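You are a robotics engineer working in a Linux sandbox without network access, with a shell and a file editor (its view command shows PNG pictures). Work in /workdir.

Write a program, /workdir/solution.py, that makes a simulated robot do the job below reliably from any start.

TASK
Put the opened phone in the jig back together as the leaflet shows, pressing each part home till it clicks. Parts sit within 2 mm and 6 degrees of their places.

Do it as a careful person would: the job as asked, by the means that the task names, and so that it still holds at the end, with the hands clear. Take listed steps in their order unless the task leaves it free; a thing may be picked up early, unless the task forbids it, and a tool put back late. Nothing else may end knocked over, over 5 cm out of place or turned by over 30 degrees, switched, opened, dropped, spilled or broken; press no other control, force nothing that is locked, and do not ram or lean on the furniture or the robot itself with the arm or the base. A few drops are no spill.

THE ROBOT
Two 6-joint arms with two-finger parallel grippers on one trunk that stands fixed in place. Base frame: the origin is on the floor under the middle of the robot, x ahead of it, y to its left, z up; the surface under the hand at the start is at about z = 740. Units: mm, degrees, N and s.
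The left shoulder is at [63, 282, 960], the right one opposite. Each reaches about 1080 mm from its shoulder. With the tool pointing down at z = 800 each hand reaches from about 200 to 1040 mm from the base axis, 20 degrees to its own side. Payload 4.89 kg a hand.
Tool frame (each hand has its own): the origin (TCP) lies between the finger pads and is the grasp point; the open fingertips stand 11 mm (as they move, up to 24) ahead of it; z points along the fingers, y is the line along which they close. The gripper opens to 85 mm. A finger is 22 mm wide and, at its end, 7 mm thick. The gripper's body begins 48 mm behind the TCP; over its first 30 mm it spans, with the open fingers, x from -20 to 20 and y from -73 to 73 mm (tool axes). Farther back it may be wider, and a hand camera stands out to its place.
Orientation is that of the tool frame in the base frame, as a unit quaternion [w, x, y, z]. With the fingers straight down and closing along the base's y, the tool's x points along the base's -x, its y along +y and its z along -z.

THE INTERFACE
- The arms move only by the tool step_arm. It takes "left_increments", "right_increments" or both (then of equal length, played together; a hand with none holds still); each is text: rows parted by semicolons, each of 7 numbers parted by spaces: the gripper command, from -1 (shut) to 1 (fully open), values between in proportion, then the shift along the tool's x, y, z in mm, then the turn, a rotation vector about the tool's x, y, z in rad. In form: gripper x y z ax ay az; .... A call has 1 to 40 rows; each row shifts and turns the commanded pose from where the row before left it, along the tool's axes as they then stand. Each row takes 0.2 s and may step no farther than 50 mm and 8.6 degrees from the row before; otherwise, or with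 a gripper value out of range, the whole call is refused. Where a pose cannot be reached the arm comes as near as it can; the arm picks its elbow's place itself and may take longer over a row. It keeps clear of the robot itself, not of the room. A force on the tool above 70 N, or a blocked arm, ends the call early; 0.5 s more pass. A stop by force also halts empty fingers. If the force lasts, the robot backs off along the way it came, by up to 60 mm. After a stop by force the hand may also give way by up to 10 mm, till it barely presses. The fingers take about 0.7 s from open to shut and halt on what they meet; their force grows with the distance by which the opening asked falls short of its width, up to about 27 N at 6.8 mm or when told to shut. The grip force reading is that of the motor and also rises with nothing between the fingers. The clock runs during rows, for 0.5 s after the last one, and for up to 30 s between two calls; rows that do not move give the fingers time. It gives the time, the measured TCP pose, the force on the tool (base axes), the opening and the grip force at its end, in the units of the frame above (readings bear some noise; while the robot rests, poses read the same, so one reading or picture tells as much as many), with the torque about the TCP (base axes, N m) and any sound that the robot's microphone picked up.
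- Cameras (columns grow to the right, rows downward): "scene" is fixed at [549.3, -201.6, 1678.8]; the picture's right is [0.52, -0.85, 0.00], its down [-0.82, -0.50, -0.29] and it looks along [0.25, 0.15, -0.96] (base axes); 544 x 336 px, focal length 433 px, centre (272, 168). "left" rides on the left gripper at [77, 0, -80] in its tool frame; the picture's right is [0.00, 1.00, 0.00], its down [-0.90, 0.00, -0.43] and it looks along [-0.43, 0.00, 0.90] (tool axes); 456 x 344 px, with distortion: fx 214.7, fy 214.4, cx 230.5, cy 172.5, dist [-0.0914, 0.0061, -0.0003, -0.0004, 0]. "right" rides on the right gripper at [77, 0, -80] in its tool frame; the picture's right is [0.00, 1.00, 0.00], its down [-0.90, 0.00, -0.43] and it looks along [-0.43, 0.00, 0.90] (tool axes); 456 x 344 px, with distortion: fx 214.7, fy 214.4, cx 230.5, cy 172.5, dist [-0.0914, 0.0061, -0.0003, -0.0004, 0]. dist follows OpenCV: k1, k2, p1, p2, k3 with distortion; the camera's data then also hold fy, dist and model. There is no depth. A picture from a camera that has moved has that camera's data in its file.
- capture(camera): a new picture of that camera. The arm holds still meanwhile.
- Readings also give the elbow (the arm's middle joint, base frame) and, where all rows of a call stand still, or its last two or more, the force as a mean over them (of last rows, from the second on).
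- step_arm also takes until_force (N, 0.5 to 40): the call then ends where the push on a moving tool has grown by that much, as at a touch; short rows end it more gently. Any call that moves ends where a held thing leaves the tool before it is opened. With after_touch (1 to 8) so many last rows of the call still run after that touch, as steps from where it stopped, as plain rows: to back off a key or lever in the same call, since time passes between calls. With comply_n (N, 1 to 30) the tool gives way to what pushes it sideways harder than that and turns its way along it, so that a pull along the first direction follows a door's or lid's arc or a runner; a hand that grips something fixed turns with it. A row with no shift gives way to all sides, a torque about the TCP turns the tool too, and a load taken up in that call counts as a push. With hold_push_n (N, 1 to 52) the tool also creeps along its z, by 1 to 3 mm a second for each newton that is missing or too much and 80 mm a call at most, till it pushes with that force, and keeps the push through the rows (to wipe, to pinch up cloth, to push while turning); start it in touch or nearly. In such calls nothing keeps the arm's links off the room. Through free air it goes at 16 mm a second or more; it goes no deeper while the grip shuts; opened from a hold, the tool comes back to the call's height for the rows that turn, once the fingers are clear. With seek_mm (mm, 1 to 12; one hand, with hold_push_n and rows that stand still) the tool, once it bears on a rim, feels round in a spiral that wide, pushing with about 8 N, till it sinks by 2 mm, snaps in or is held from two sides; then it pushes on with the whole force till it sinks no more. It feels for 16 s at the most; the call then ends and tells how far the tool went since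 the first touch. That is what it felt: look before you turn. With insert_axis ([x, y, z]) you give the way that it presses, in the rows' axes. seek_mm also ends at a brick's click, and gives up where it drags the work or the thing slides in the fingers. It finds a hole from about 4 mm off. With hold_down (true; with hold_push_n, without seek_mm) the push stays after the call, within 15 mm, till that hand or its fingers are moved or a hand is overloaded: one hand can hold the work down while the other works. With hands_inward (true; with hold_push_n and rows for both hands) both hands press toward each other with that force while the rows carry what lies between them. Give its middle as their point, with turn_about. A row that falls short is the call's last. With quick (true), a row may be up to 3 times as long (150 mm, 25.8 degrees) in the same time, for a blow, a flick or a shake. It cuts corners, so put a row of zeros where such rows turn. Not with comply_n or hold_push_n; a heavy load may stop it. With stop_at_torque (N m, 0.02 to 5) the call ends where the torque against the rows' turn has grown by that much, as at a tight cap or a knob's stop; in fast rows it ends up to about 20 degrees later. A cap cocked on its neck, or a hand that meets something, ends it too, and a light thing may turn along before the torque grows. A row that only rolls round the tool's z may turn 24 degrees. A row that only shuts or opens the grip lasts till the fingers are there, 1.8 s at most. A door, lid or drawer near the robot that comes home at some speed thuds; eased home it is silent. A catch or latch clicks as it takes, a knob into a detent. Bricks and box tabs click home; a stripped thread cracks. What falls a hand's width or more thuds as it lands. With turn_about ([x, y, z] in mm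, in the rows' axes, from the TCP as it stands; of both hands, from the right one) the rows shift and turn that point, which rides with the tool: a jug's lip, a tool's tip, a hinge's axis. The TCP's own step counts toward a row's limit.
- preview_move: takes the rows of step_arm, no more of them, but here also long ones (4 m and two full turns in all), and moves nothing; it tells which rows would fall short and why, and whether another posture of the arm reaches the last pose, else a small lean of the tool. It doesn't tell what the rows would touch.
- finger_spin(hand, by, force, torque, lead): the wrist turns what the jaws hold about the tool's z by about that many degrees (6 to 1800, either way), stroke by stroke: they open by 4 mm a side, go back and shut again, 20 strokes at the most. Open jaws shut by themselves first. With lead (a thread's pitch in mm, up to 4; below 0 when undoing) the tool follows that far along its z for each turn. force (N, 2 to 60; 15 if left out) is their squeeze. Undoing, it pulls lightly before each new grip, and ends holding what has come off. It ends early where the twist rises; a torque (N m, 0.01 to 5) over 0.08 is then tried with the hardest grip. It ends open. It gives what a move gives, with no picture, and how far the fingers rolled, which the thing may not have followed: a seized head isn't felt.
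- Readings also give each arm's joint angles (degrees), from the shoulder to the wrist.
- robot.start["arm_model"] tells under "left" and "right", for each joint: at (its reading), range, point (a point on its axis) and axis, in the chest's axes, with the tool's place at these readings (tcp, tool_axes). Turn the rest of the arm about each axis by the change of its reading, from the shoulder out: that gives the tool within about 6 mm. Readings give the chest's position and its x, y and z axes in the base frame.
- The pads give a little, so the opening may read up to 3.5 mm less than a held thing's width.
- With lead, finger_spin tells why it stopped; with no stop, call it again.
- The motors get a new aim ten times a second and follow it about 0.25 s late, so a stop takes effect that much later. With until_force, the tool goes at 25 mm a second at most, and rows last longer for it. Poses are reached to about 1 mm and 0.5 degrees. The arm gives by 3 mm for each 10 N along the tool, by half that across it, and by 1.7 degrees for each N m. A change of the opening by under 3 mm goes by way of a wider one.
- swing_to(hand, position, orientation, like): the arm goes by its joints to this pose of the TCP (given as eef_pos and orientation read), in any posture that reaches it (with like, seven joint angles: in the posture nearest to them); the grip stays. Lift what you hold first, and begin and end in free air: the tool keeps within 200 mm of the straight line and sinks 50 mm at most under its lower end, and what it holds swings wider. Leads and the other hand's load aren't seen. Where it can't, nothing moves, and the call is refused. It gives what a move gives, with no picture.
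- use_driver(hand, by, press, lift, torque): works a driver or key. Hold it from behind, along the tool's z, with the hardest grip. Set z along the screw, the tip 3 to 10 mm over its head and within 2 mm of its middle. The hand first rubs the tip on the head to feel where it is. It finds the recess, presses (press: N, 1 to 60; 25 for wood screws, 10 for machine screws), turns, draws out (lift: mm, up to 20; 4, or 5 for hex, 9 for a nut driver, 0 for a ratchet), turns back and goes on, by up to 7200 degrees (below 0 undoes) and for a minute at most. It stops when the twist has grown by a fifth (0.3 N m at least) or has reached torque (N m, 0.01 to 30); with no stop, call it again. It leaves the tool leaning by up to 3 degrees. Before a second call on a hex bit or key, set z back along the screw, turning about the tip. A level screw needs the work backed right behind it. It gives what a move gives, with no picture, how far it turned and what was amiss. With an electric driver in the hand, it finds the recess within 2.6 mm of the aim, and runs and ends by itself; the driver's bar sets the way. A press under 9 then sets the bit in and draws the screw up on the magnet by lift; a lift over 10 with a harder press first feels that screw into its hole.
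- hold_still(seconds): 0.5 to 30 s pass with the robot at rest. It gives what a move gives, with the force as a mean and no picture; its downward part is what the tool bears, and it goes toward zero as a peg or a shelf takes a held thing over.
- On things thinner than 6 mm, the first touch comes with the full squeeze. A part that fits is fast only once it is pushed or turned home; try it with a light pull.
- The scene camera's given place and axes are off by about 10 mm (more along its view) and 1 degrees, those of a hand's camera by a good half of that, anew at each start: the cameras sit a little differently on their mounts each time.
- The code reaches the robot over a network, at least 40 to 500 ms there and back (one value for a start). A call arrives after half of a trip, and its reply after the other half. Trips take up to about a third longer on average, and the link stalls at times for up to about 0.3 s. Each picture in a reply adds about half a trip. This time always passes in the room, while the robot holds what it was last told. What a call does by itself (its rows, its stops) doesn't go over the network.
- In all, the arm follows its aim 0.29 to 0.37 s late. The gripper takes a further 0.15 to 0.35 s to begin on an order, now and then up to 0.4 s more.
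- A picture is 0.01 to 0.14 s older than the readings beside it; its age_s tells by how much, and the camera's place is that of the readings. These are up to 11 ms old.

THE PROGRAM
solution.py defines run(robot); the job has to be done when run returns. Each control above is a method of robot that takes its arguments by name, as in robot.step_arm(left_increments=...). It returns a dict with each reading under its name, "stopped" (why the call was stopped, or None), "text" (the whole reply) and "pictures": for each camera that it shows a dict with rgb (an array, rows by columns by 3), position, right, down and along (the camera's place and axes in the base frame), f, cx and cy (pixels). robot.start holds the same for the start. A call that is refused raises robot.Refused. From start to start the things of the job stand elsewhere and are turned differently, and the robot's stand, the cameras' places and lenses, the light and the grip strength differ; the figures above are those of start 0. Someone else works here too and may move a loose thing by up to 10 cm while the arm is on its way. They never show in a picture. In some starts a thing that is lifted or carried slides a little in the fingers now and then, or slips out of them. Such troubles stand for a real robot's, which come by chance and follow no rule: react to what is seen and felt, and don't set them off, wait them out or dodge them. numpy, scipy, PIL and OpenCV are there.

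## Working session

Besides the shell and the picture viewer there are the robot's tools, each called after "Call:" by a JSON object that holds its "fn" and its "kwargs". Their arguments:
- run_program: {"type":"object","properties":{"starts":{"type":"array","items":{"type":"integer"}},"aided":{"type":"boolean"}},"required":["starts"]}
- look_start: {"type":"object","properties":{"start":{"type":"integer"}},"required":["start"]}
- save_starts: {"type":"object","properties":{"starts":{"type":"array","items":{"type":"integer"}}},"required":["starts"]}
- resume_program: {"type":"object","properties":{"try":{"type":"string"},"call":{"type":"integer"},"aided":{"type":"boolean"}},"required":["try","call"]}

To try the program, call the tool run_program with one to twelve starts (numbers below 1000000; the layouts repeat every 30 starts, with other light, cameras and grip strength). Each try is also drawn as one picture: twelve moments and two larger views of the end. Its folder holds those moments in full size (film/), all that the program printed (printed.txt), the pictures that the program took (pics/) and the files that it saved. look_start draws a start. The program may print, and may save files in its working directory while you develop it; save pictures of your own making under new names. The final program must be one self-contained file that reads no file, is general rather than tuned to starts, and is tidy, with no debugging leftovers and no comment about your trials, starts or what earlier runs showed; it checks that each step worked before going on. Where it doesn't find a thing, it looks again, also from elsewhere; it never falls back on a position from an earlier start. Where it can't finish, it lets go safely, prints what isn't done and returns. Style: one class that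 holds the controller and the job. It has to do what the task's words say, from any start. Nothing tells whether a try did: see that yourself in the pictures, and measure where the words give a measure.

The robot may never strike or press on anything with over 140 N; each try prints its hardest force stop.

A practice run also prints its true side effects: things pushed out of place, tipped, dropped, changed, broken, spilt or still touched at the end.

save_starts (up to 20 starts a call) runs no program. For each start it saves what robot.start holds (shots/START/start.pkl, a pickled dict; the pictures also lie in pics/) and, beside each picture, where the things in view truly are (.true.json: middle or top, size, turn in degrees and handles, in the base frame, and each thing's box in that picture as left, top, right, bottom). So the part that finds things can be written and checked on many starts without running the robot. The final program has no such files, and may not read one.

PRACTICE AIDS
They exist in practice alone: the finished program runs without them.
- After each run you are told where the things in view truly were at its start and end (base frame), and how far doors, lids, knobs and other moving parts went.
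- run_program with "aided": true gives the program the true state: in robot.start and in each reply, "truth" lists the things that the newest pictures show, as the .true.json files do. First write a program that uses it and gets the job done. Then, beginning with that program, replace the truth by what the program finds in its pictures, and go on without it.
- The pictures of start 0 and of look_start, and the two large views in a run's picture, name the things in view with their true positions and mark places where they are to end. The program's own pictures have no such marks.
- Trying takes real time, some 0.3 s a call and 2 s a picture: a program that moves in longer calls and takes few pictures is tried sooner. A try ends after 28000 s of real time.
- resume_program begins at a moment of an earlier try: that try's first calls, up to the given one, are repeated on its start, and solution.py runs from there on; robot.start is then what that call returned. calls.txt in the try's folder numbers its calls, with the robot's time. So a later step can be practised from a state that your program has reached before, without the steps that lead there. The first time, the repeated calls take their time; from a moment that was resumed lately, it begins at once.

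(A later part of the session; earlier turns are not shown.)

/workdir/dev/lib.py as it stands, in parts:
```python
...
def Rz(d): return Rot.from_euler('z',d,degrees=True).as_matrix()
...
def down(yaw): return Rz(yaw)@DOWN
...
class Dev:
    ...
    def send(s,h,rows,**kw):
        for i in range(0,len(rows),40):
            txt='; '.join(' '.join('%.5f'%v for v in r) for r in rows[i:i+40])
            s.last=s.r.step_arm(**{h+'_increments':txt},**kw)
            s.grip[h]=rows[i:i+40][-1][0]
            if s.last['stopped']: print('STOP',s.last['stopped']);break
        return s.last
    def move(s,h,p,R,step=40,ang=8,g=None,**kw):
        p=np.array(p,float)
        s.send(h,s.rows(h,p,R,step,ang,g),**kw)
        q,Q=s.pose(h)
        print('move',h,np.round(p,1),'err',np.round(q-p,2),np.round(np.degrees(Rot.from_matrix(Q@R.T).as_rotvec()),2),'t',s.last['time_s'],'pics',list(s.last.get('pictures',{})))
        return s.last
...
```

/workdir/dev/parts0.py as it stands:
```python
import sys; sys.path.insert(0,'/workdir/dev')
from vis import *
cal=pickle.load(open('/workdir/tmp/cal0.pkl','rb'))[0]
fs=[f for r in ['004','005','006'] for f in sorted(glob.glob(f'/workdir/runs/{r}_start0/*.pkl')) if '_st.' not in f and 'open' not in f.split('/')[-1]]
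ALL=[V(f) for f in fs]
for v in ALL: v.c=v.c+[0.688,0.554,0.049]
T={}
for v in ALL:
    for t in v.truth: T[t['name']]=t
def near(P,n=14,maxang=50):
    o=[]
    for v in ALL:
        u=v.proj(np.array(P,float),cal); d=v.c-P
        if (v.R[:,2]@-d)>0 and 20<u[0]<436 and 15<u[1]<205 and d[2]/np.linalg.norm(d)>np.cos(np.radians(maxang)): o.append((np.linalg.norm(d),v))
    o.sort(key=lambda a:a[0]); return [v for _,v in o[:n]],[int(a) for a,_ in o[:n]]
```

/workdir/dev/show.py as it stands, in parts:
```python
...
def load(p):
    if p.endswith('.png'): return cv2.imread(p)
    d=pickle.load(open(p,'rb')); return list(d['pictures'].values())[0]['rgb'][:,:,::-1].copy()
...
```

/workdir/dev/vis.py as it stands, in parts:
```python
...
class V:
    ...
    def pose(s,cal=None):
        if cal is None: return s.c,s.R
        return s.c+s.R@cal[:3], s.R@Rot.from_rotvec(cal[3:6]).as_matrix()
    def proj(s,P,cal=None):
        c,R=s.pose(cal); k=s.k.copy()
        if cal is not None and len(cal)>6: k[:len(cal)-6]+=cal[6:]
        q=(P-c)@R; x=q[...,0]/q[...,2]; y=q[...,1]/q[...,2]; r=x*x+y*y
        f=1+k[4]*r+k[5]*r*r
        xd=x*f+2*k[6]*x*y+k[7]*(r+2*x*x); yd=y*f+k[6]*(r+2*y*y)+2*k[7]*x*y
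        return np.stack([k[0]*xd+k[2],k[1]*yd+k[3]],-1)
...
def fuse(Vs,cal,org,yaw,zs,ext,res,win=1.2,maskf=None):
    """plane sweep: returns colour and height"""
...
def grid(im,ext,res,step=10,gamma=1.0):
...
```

View /workdir/tmp/a.png

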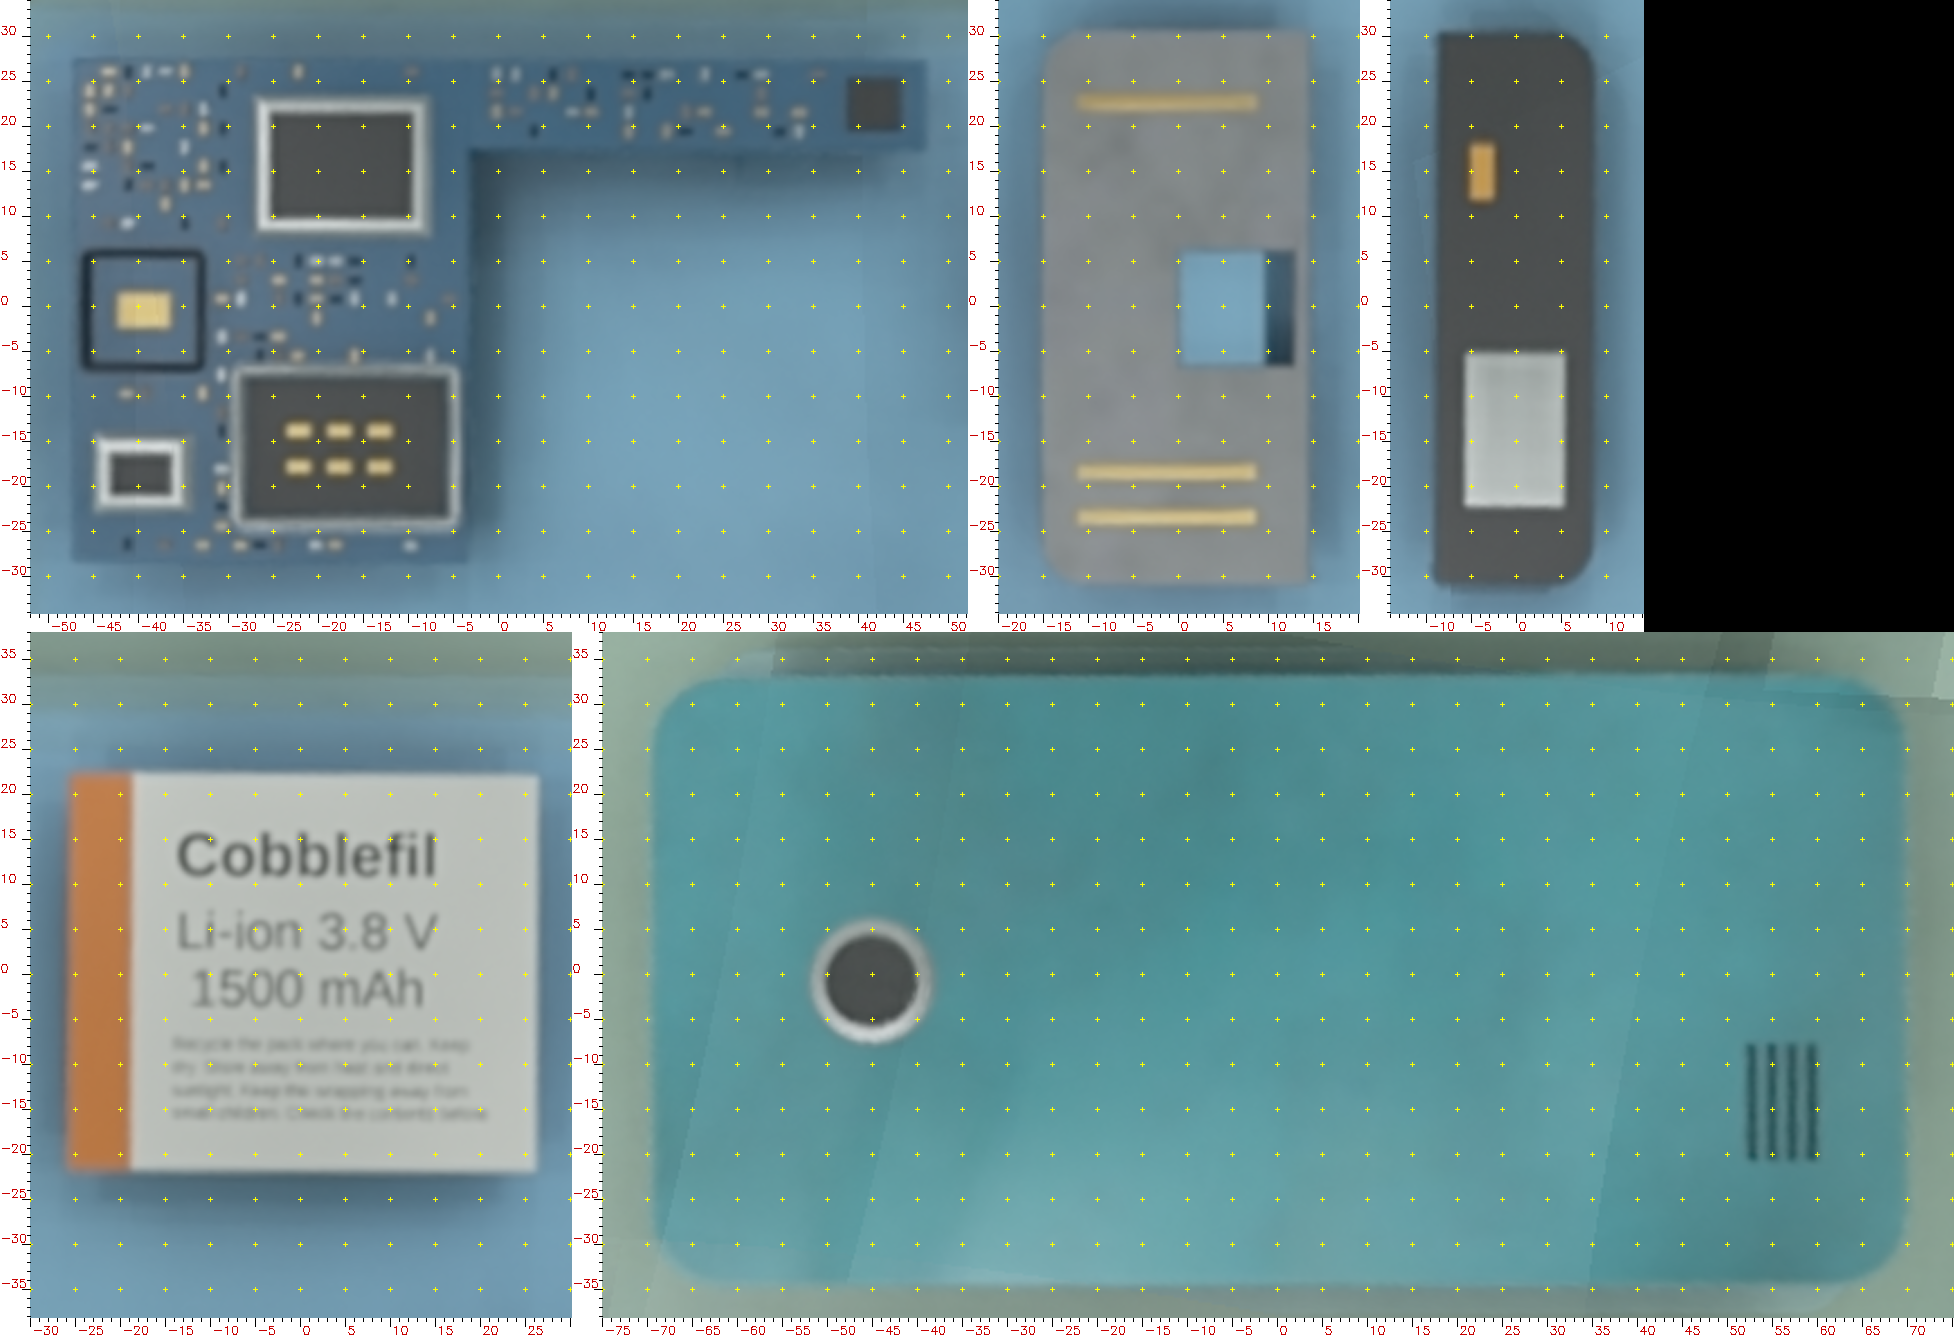

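```bash
cd /workdir; python3 - <<'EOF'
import sys; sys.path.insert(0,'/workdir/dev')
from parts0 import *
from scipy.optimize import minimize
Ls=[V(f) for f in sorted(glob.glob('/workdir/runs/00[46]_start0/leaf*.pkl'))]
for v in Ls: v.c=v.c+[0.688,0.554,0.049]
L=np.array([959,162,873.])
def rect(v,x,res):
    yaw,lean,off=x
    ex=Rz(yaw)@[1,0,0]; ey=Rz(yaw)@[0,1,0]; up=np.array([0,0,np.cos(np.radians(lean))])+ey*np.sin(np.radians(lean))
    U,W=np.meshgrid(np.arange(-212,212,1/res),np.arange(150,-150,-1/res))
    P=L+ey*off+U[...,None]*ex+W[...,None]*up
    uv=v.proj(P,cal).astype(np.float32); c,R=v.pose(cal); q=(P-c)@R
    ok=(uv[...,0]>2)&(uv[...,0]<453)&(uv[...,1]>2)&((uv[...,1]<208)|((abs(uv[...,0]-225)<70)&(uv[...,1]<325)))&(np.hypot(q[...,0],q[...,1])<1.7*q[...,2])
    return cv2.remap(v.rgb,uv[...,0],uv[...,1],cv2.INTER_CUBIC).astype(np.float32),ok/np.linalg.norm(q,axis=-1)**8
def cost(x,s):
    o=[rect(v,x,0.7) for v in Ls[::2]]; g=np.array([cv2.GaussianBlur(a[...,1],(0,0),s)-cv2.GaussianBlur(a[...,1],(0,0),4*s) for a,_ in o]); w=np.array([b>0 for _,b in o])
    m=(g*w).sum(0)/(w.sum(0)+1e-3); return (((g-m)**2)*w).sum()/((g**2)*w).sum()
best=min(((cost([-40,l,o],2),l,o) for l in range(15,36,5) for o in range(-55,-14,8)))
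x=minimize(cost,[-40,best[1],best[2]],args=(1,),method='Nelder-Mead',options=dict(xatol=0.05,fatol=1e-3,initial_simplex=np.array([-40,best[1],best[2]])+np.r_[np.zeros((1,3)),np.diag([1,2,3.])])).x; print(best,x)
S=0;Wt=1e-30
for v in Ls:
    a,w=rect(v,x,4); S=S+a*w[...,None]; Wt=Wt+w
cv2.imwrite('/workdir/tmp/leaflet.png',np.clip(S/Wt[...,None]*1.15,0,255)[:,:,::-1])
EOF
```

```text
(np.float64(0.11349842841982152), 30, -23) [-40.37370135  30.01332571 -22.68060796][ WARN:0@19.300] global loadsave.cpp:1063 imwrite_ Unsupported depth image for selected encoder is fallbacked to CV_8U.
```

View /workdir/tmp/leaflet.png

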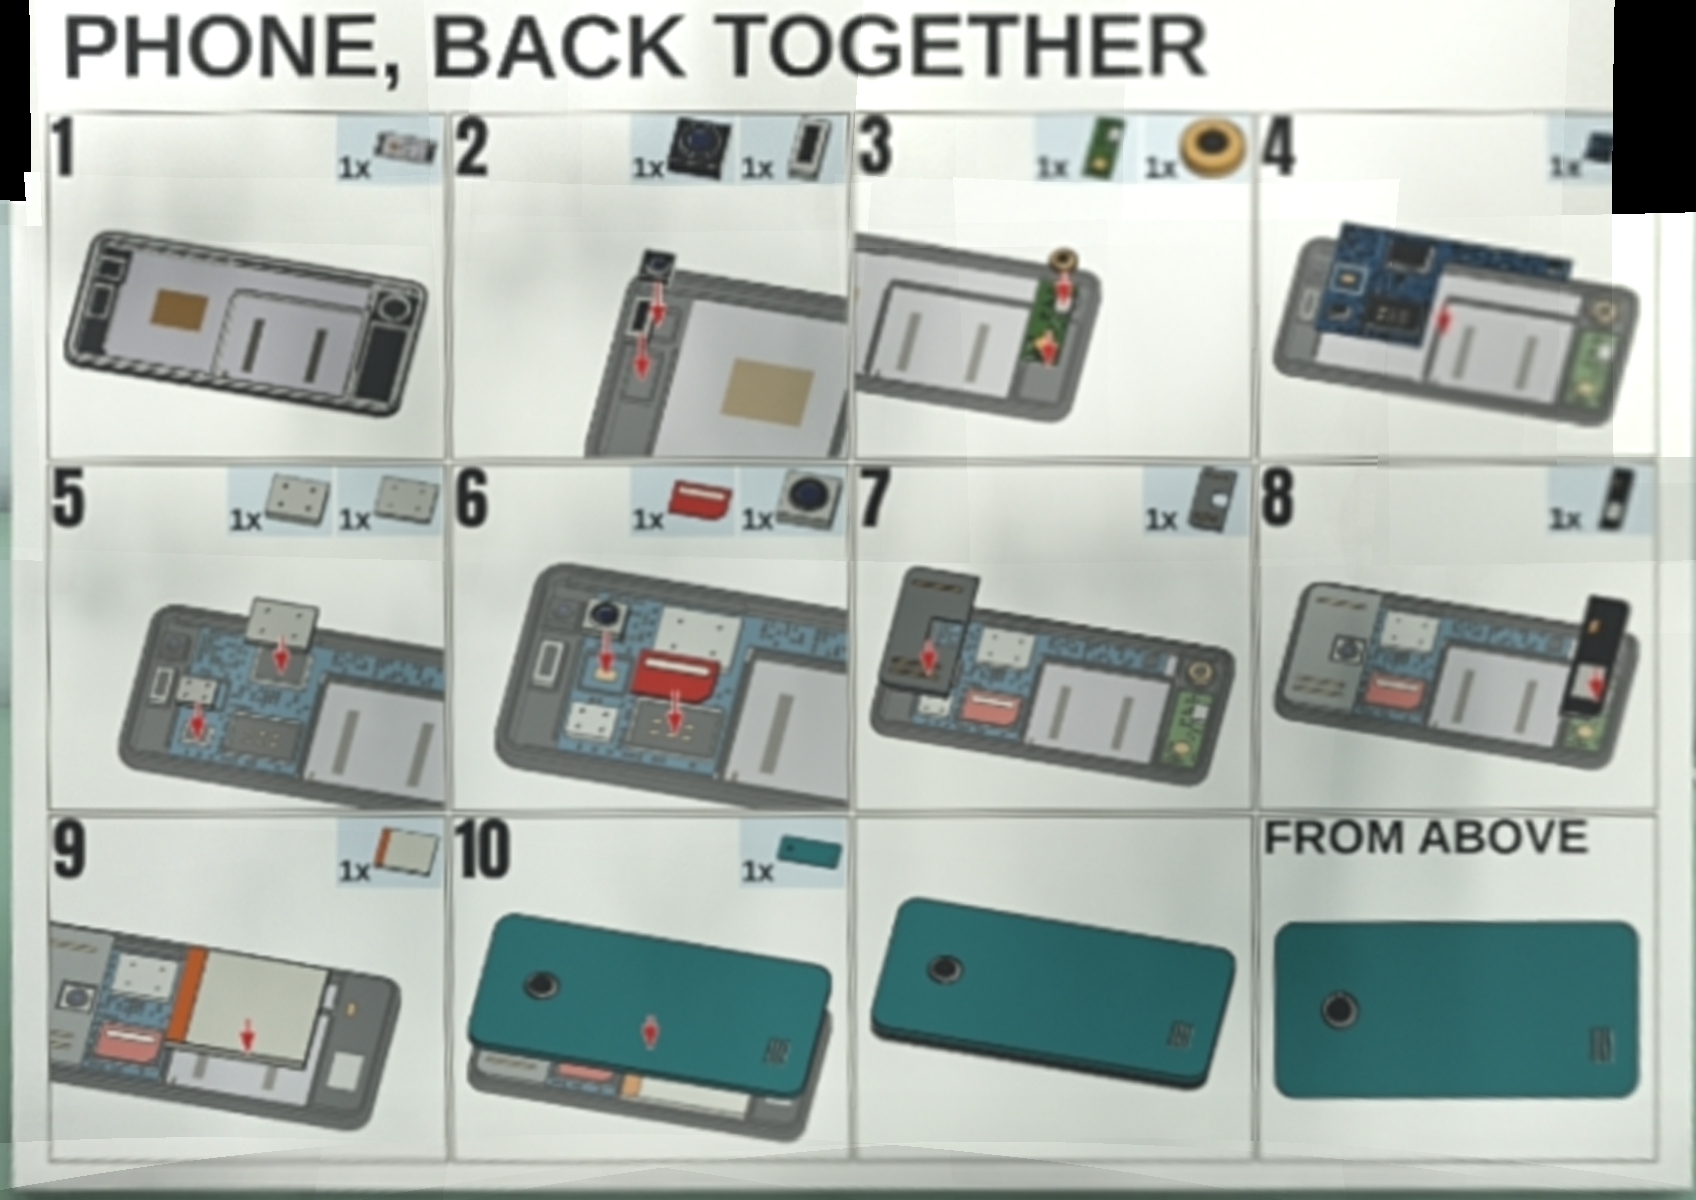

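```bash
cd /workdir; python3 - <<'EOF'
import sys; sys.path.insert(0,'/workdir/dev')
from parts0 import *
import json,collections
sz=collections.defaultdict(set); rel=collections.defaultdict(list)
for k in range(30):
    th={}
    for c in ['scene','left','right']:
        for t in json.load(open(f'/workdir/shots/{k}/pics/000_{c}.true.json'))['things']: th[(t['name'],tuple(t['centre']))]=t
    rests=[t for t in th.values() if t['name']=='blue parts rest']
    for t in th.values():
        sz[t['name']].add((tuple(t['size']),tuple(t['foot_top_z'])))
        for r in rests:
            q=Rz(-r['yaw'])@(np.array(t['centre'])-r['centre'])
            if 'rest' not in t['name'] and abs(q[0])<r['size'][0]/2 and abs(q[1])<r['size'][1]/2: rel[t['name']].append([*q[:2],t['yaw']-r['yaw']])
for n in sz: print(n,sz[n],len(rel[n]),np.round(np.mean(rel[n],0),1) if rel[n] else '',np.round(np.std(rel[n],0),1) if rel[n] else '')
org=np.array([742.4,-49.6,753])
out=[]
for ext in ([-74,-46,-36,36],[42,74,-36,36],[-18,2,-36,36]):
    P=org+Rz(-45)@[(ext[0]+ext[1])/2,5,0]
    Vs,ds=near(P,16,40); print(ds)
    col,z,cost,cols=fuse(Vs,cal,org,-45,[754.0],ext,7)
    out.append(grid(cv2.resize(np.clip(cols[0]*2.2,0,255),None,fx=2,fy=2,interpolation=cv2.INTER_CUBIC),ext,14,step=5,gamma=1))
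cv2.imwrite('/workdir/tmp/a.png',np.hstack(out))
EOF
```

```text
earpiece {((6.0, 14.0, 3.0), (753.0, 756.0))} 24 [40. 38.  0.] [0.5 0.4 0. ]
green port board {((14.0, 38.0, 4.0), (753.0, 756.0))} 19 [30.  -1.9  0. ] [0.4 0.5 0. ]
blue main board {((95.0, 56.0, 3.0), (753.0, 756.0))} 30 [-26.  -58.6  90. ] [0.5 0.3 0. ]
large shield can {((22.0, 18.0, 2.0), (751.0, 754.0))} 30 [ 44.1 -92.    0. ] [0.6 0.4 0. ]
small shield can {((13.0, 11.0, 2.0), (751.0, 754.0))} 30 [ 42.1 -30.    0. ] [0.6 0.5 0. ]
large camera {((11.0, 11.0, 4.0), (753.0, 757.0))} 29 [-22. 100.   0.] [0.5 0.4 0. ]
sim card {((22.0, 15.0, 1.0), (753.0, 754.0))} 19 [32. 80.  0.] [0.7 0.4 0. ]
grey camera cover {((30.0, 61.0, 4.0), (750.0, 754.0))} 30 [-27.9  33.9   0. ] [0.4 0.3 0. ]
black loudspeaker {((18.0, 61.0, 4.0), (751.0, 755.0))} 19 [-30.1  -1.9   0. ] [0.5 0.5 0. ]
orange-tipped battery {((52.0, 44.0, 5.0), (753.0, 758.0))} 19 [  0.  -84.9 180. ] [0.5 0.5 0. ]
teal back cover {((140.0, 68.0, 5.0), (756.0, 761.0))} 15 [0. 0. 0.] [0. 0. 0.]
open handset {((140.0, 68.0, 8.0), (750.0, 758.0))} 0  
blue parts rest {((150.0, 76.0, 19.0), (740.0, 759.0)), ((124.0, 236.0, 13.0), (740.0, 753.0))} 0  
phone leaflet {((420.0, 193.0, 265.0), (740.0, 1005.0))} 0  
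small camera {((8.0, 8.0, 4.0), (753.0, 757.0))} 10 [35.9 92.   0. ] [0.5 0.5 0. ]
charger board {((23.0, 60.0, 9.0), (753.0, 762.0))} 0  
level display {((14.0, 18.0, 16.0), (748.0, 763.0))} 0  
black parts rest {((110.0, 240.0, 13.0), (740.0, 753.0))} 0  
[68, 70, 72, 72, 108, 110, 118, 119, 120, 127, 129, 133, 134, 138, 144, 147]
[69, 71, 71, 74, 106, 109, 121, 121, 128, 134, 141, 142, 146, 152, 154, 155]
[68, 69, 73, 75, 88, 89, 90, 91, 93, 94, 95, 122, 123, 129, 130, 130]
```

View /workdir/tmp/a.png

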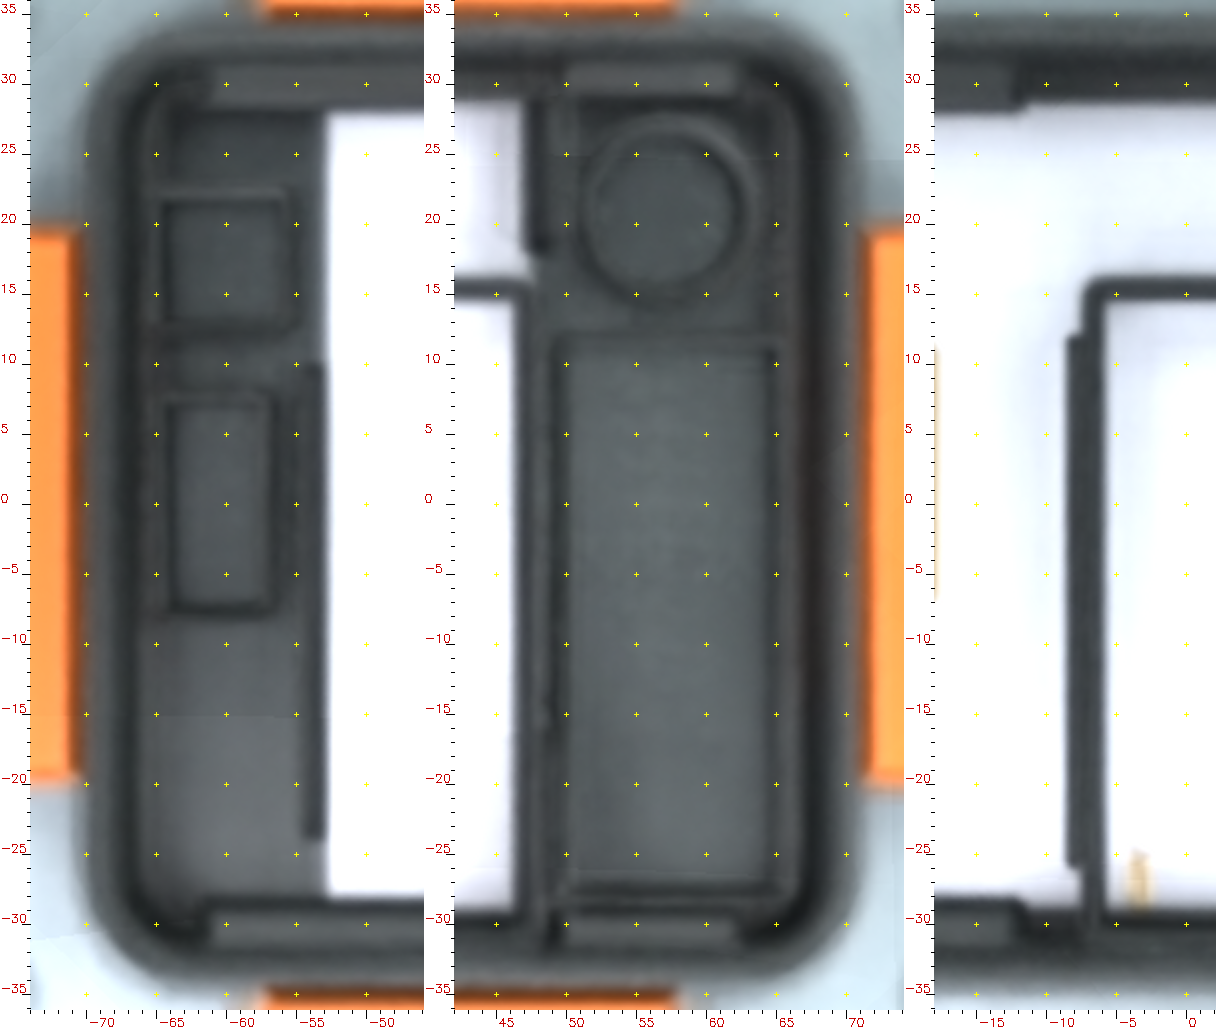

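```bash
cd /workdir; cat > dev/e4.py <<'EOF'
def run(robot):
    d=Dev(robot); h='right'
    rng=np.random.default_rng(0)
    d.move('left',[400,500,1050],down(0))
    cmd=[d.pose(h)[0].copy(),d.pose(h)[1].copy()]
    log=[]
    def go(tag,p,R,step=40,zeros=0,**kw):
        rows=d.rows(h,np.array(p,float),R,step=step,frm=cmd)+[[-0.8,0,0,0,0,0,0]]*zeros
        d.send(h,rows,**kw); dp=p-cmd[0]; cmd[:]=[np.array(p,float),R]
        q,Q=d.pose(h); log.append((tag,dp,q-p,np.degrees(Rot.from_matrix(Q@R.T).as_rotvec()),d.last['time_s']))
    d.grip[h]=-0.8
    P=np.array([742,-50,830.]); R=down(45)
    go('init',P,R)
    for rep in range(12):
        go('up10',P+[0,0,10],R); go('down10',P,R)
    for rep in range(12):
        go('up10z',P+[0,0,10],R,zeros=3); go('down10z',P,R,zeros=3)
    for rep in range(12):
        go('up10s',P+[0,0,10],R,step=1); go('down10s',P,R,step=1)
    for rep in range(8):
        go('up3vs',P+[0,0,3],R,step=0.15); go('down3vs',P,R,step=0.15)
    for rep in range(12):
        go('up10u',P+[0,0,10],R,step=1,until_force=10); go('down10u',P,R,step=1,until_force=10)
    for rep in range(20):
        go('z.5',P-[0,0,0.5*rep],R)
    for rep in range(30):
        go('x.1',P-[0.1*rep,0,9.5],R)
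    for rep in range(15):
        go('still',P-[2.9,0,9.5],R)
    pickle.dump(log,open('log.pkl','wb'))
EOF
cat dev/lib.py dev/e4.py | sed "s/^        print('move'/        if np.linalg.norm(q-p)>5: print('move'/" > solution.py
```

```text
(no output)
```

Call:
{"fn": "run_program", "kwargs": {"starts": [0]}}

```text
start 0: the program ran to its end; ended at 400 s after 179 calls; force stops 0; side effects: none; picture: runs/007_start0/film.png
truly, at the start (base frame, mm): earpiece middle [708.0, 107.0, 755.0], turned -47.0 degrees; green port board middle [933.0, -166.0, 755.0], turned -43.0 degrees; blue main board middle [592.0, 90.0, 754.0], turned 43.0 degrees; large shield can middle [615.0, 16.0, 753.0], turned -47.0 degrees; small shield can middle [659.0, 59.0, 753.0], turned -47.0 degrees; large camera middle [711.0, 195.0, 755.0], turned -47.0 degrees; sim card middle [991.0, -108.0, 753.0], turned -43.0 degrees; grey camera cover middle [659.0, 154.0, 752.0], turned -47.0 degrees; black loudspeaker middle [890.0, -125.0, 753.0], turned -43.0 degrees; orange-tipped battery middle [855.0, -206.0, 756.0], turned 137.0 degrees; teal back cover middle [840.0, 30.0, 758.0], turned -36.0 degrees; open handset middle [742.0, -50.0, 754.0], turned -45.0 degrees; blue parts rest middle [653.0, 111.0, 746.0], turned -47.0 degrees; phone leaflet middle [959.0, 162.0, 873.0], turned -40.0 degrees; blue parts rest middle [913.0, -144.0, 746.0], turned -43.0 degrees; blue parts rest middle [840.0, 30.0, 749.0], turned -36.0 degrees
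truly, at the end (base frame, mm): earpiece middle [708.0, 107.0, 755.0], turned -47.0 degrees; coin motor middle [946.0, -65.0, 755.0], turned -43.0 degrees; green port board middle [933.0, -166.0, 755.0], turned -43.0 degrees; blue main board middle [592.0, 90.0, 754.0], turned 43.0 degrees; large shield can middle [615.0, 16.0, 753.0], turned -47.0 degrees; small shield can middle [659.0, 59.0, 753.0], turned -47.0 degrees; large camera middle [711.0, 195.0, 755.0], turned -47.0 degrees; sim card middle [991.0, -108.0, 753.0], turned -43.0 degrees; grey camera cover middle [659.0, 154.0, 752.0], turned -47.0 degrees; black loudspeaker middle [890.0, -125.0, 753.0], turned -43.0 degrees; orange-tipped battery middle [855.0, -206.0, 756.0], turned 137.0 degrees; teal back cover middle [840.0, 30.0, 758.0], turned -36.0 degrees; open handset middle [742.0, -50.0, 754.0], turned -45.0 degrees; blue parts rest middle [840.0, 30.0, 749.0], turned -36.0 degrees; blue parts rest middle [653.0, 111.0, 746.0], turned -47.0 degrees; blue parts rest middle [913.0, -144.0, 746.0], turned -43.0 degrees
```

```bash
cd /workdir; r=$(ls -d runs/* | tail -1); python3 - $r <<'EOF'
import sys,pickle,numpy as np,collections
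np.set_printoptions(suppress=True,precision=2,linewidth=170)
log=pickle.load(open(sys.argv[1]+'/log.pkl','rb'))
g=collections.defaultdict(list)
for t,dp,e,r,tm in log: g[t].append(np.r_[e,r])
for t,v in g.items(): print(t,np.mean(v,0),np.std(v,0))
for t in ['down10','down10s','z.5','x.1','still']:
    print(t); print(np.array(g[t])[:,[0,1,2,3,4]].T)
EOF
```

```text
init [-0.3   1.3   2.   -0.21 -0.09 -0.08] [0. 0. 0. 0. 0. 0.]
up10 [ 0.24  0.14  0.31 -0.11 -0.22 -0.08] [0.34 0.63 0.65 0.07 0.03 0.  ]
down10 [ 0.66  0.27  0.49 -0.11 -0.22 -0.08] [0.52 0.52 0.78 0.07 0.03 0.  ]
up10z [ 0.02  0.22  0.37 -0.02 -0.26 -0.08] [0.4  0.52 0.43 0.   0.   0.  ]
down10z [ 0.22 -0.02  0.31 -0.03 -0.25 -0.08] [0.47 0.41 0.59 0.04 0.02 0.  ]
up10s [-0.06 -0.1  -0.17 -0.11 -0.22 -0.08] [0.27 0.53 0.3  0.07 0.03 0.  ]
down10s [ 0.07  0.01  0.32 -0.14 -0.2  -0.08] [0.42 0.41 0.33 0.06 0.02 0.  ]
up3vs [ 0.06  0.19 -0.97 -0.02 -0.26 -0.08] [0.15 0.43 0.46 0.   0.   0.  ]
down3vs [-0.1   0.15  0.18 -0.06 -0.24 -0.08] [0.25 0.36 0.37 0.06 0.03 0.  ]
up10u [-0.07  0.16  0.12 -0.14 -0.2  -0.08] [0.45 0.38 0.42 0.06 0.02 0.  ]
down10u [ 0.07  0.16  0.07 -0.13 -0.21 -0.08] [0.35 0.45 0.46 0.06 0.03 0.  ]
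z.5 [-0.1  -0.02  0.13 -0.03 -0.25 -0.08] [0.52 0.24 0.42 0.04 0.02 0.  ]
x.1 [-0.57  0.09  0.03 -0.02 -0.26 -0.08] [0.46 0.38 0.06 0.   0.   0.  ]
still [-1.1  -0.3   0.   -0.02 -0.26 -0.08] [0. 0. 0. 0. 0. 0.]
down10
[[ 0.9   0.3   0.4   0.9   1.6   1.3   0.3   0.4  -0.4   1.1   0.3   0.8 ]
 [ 1.4   0.    0.1   0.2   0.5   0.3   0.6   0.5   0.2  -0.2  -0.9   0.5 ]
 [ 2.1   1.    0.7   1.1   0.4   1.2  -0.6  -0.3   0.   -0.1   0.9  -0.5 ]
 [-0.02 -0.02 -0.17 -0.02 -0.02 -0.02 -0.17 -0.17 -0.17 -0.17 -0.17 -0.17]
 [-0.26 -0.26 -0.19 -0.26 -0.26 -0.26 -0.19 -0.19 -0.19 -0.19 -0.19 -0.19]]
down10s
[[ 0.6   0.5  -0.7   0.3   0.6  -0.6  -0.1   0.4  -0.3   0.    0.    0.1 ]
 [-0.9   0.    0.5   0.2  -0.7   0.    0.    0.4  -0.1   0.    0.4   0.3 ]
 [ 0.    0.    0.9   0.4   0.5  -0.1   0.4   0.7   0.8   0.1   0.    0.1 ]
 [-0.17 -0.17 -0.17 -0.17 -0.02 -0.17 -0.17 -0.02 -0.17 -0.17 -0.17 -0.17]
 [-0.19 -0.19 -0.19 -0.19 -0.26 -0.19 -0.19 -0.26 -0.19 -0.19 -0.19 -0.19]]
z.5
[[ 0.3   0.3   0.3   0.1   0.1   0.3   0.1   0.2   0.2   0.2   0.1   0.2   0.1   0.4  -0.9  -0.8  -0.8  -1.2  -1.2   0.  ]
 [-0.3  -0.1  -0.1  -0.3  -0.2  -0.1   0.1   0.    0.    0.   -0.2  -0.2  -0.2   0.    0.2   0.2   0.1   0.    0.    0.8 ]
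 [ 0.6   0.1   0.6   0.    0.5   0.1  -0.5  -0.9  -0.3   0.1  -0.5   0.1   0.5   0.1   0.6   0.    0.5   0.2   0.7   0.  ]
 [-0.02 -0.02 -0.02 -0.02 -0.02 -0.02 -0.02 -0.17 -0.02 -0.02 -0.02 -0.02 -0.02 -0.02 -0.02 -0.02 -0.02 -0.02 -0.02 -0.17]
 [-0.26 -0.26 -0.26 -0.26 -0.26 -0.26 -0.26 -0.19 -0.26 -0.26 -0.26 -0.26 -0.26 -0.26 -0.26 -0.26 -0.26 -0.26 -0.26 -0.19]]
x.1
[[ 0.    0.1   0.2   0.3  -0.4  -0.3  -0.2  -0.1   0.   -1.2  -1.   -0.9  -0.8  -0.7  -0.6  -0.5  -0.4  -1.   -0.9  -0.8  -0.7  -0.6  -0.5  -0.4  -0.3  -0.2  -1.5
  -1.3  -1.2  -1.1 ]
 [ 0.8   0.8   0.8   0.8   0.1   0.1   0.2   0.2   0.2   0.4   0.2   0.3   0.3   0.3   0.3   0.3   0.3  -0.3  -0.3  -0.3  -0.3  -0.3  -0.3  -0.3  -0.3  -0.3  -0.2
  -0.3  -0.3  -0.3 ]
 [ 0.1   0.1   0.1   0.1   0.1   0.    0.    0.    0.    0.2   0.    0.    0.    0.    0.    0.    0.    0.1   0.    0.    0.    0.    0.    0.    0.    0.    0.1
  -0.1   0.    0.  ]
 [-0.02 -0.02 -0.02 -0.02 -0.02 -0.02 -0.02 -0.02 -0.02 -0.02 -0.02 -0.02 -0.02 -0.02 -0.02 -0.02 -0.02 -0.02 -0.02 -0.02 -0.02 -0.02 -0.02 -0.02 -0.02 -0.02 -0.02
  -0.02 -0.02 -0.02]
 [-0.26 -0.26 -0.26 -0.26 -0.26 -0.26 -0.26 -0.26 -0.26 -0.26 -0.26 -0.26 -0.26 -0.26 -0.26 -0.26 -0.26 -0.26 -0.26 -0.26 -0.26 -0.26 -0.26 -0.26 -0.26 -0.26 -0.26
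  -0.26 -0.26 -0.26]]
still
[[-1.1  -1.1  -1.1  -1.1  -1.1  -1.1  -1.1  -1.1  -1.1  -1.1  -1.1  -1.1  -1.1  -1.1  -1.1 ]
 [-0.3  -0.3  -0.3  -0.3  -0.3  -0.3  -0.3  -0.3  -0.3  -0.3  -0.3  -0.3  -0.3  -0.3  -0.3 ]
 [ 0.    0.    0.    0.    0.    0.    0.    0.    0.    0.    0.    0.    0.    0.    0.  ]
 [-0.02 -0.02 -0.02 -0.02 -0.02 -0.02 -0.02 -0.02 -0.02 -0.02 -0.02 -0.02 -0.02 -0.02 -0.02]
 [-0.26 -0.26 -0.26 -0.26 -0.26 -0.26 -0.26 -0.26 -0.26 -0.26 -0.26 -0.26 -0.26 -0.26 -0.26]]
```

```bash
cd /workdir; r=$(ls -d runs/* | tail -1); python3 - $r <<'EOF'
import sys,pickle,numpy as np,collections,cv2
sys.path.insert(0,'/workdir/dev')
from lib import *
np.set_printoptions(suppress=True,precision=2,linewidth=190)
log=pickle.load(open(sys.argv[1]+'/log.pkl','rb'))
c=np.array([645.9,-219.2,1006.4]); M=[];C=[];tags=[]
for t,dp,e,r,tm in log:
    c=c+dp; C.append(c); M.append(c+e); tags.append(t)
M=np.array(M)@Rz(-45);C=np.array(C)@Rz(-45)
im=np.full((500,1000,3),255,np.uint8)
for m,c,t in zip(M,C,tags):
    d=m-C[0]
    cv2.circle(im,(int(250+d[0]*80),int(250-d[1]*80)),3,(0,0,255) if 'up' in t else (255,0,0),-1)
    if 'own10' in t or 'up10' in t: 
        e=m-c; cv2.circle(im,(int(750+e[1]*80),int(250-e[2]*80)),3,(0,0,255) if 'up' in t else (255,0,0),-1)
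for k in range(-3,4):
    for o in (250,750): cv2.line(im,(o+80*k,0),(o+80*k,500),(200,200,200))
    cv2.line(im,(0,250+80*k),(1000,250+80*k),(200,200,200))
cv2.imwrite('/workdir/tmp/a.png',im)
print((M-C)[:49].T)
EOF
```

```text
[[-1.13 -1.06 -0.35  0.42  0.21  0.14  0.21  0.28  0.49  0.28  0.78  0.28  0.71  0.07 -0.21 -0.14 -0.07 -1.06 -0.42  0.71  0.92  0.71  0.85  0.21  0.21  0.14  0.42  0.07 -0.14  0.28  0.14
  -0.99 -0.64 -0.71  0.42  0.28  0.35  0.21  0.28  0.07 -0.14  0.28  0.42 -0.85  0.49  0.35  0.28 -0.85  0.21]
 [ 0.71  0.35  1.63  0.85  0.21  0.    0.35  0.28  0.78  0.42  1.48  0.14  1.13  0.35  0.64  0.42  0.64  0.92 -0.14 -0.57  0.64 -0.57 -0.42  0.64  0.92  0.85  0.85 -0.07  0.    0.14  0.
   0.42  0.49  0.57  0.57  0.28  0.49  0.64  0.57 -0.64 -0.42 -0.14  0.    0.28  0.64 -0.35 -0.42 -0.   -1.06]
 [ 2.    1.4   2.1   1.2   1.    1.3   0.7   0.4   1.1   0.3   0.4   0.5   1.2  -0.2  -0.6  -0.5  -0.3  -0.5   0.   -0.2  -0.1   0.2   0.9  -0.2  -0.5  -0.1  -0.2   0.2  -0.3  -0.1  -0.3
   0.    0.    0.5   0.7   1.    1.2   0.6   0.4  -0.1  -0.8   0.    0.7   0.4   0.6   1.1   0.6   0.9   1.1 ]]
```

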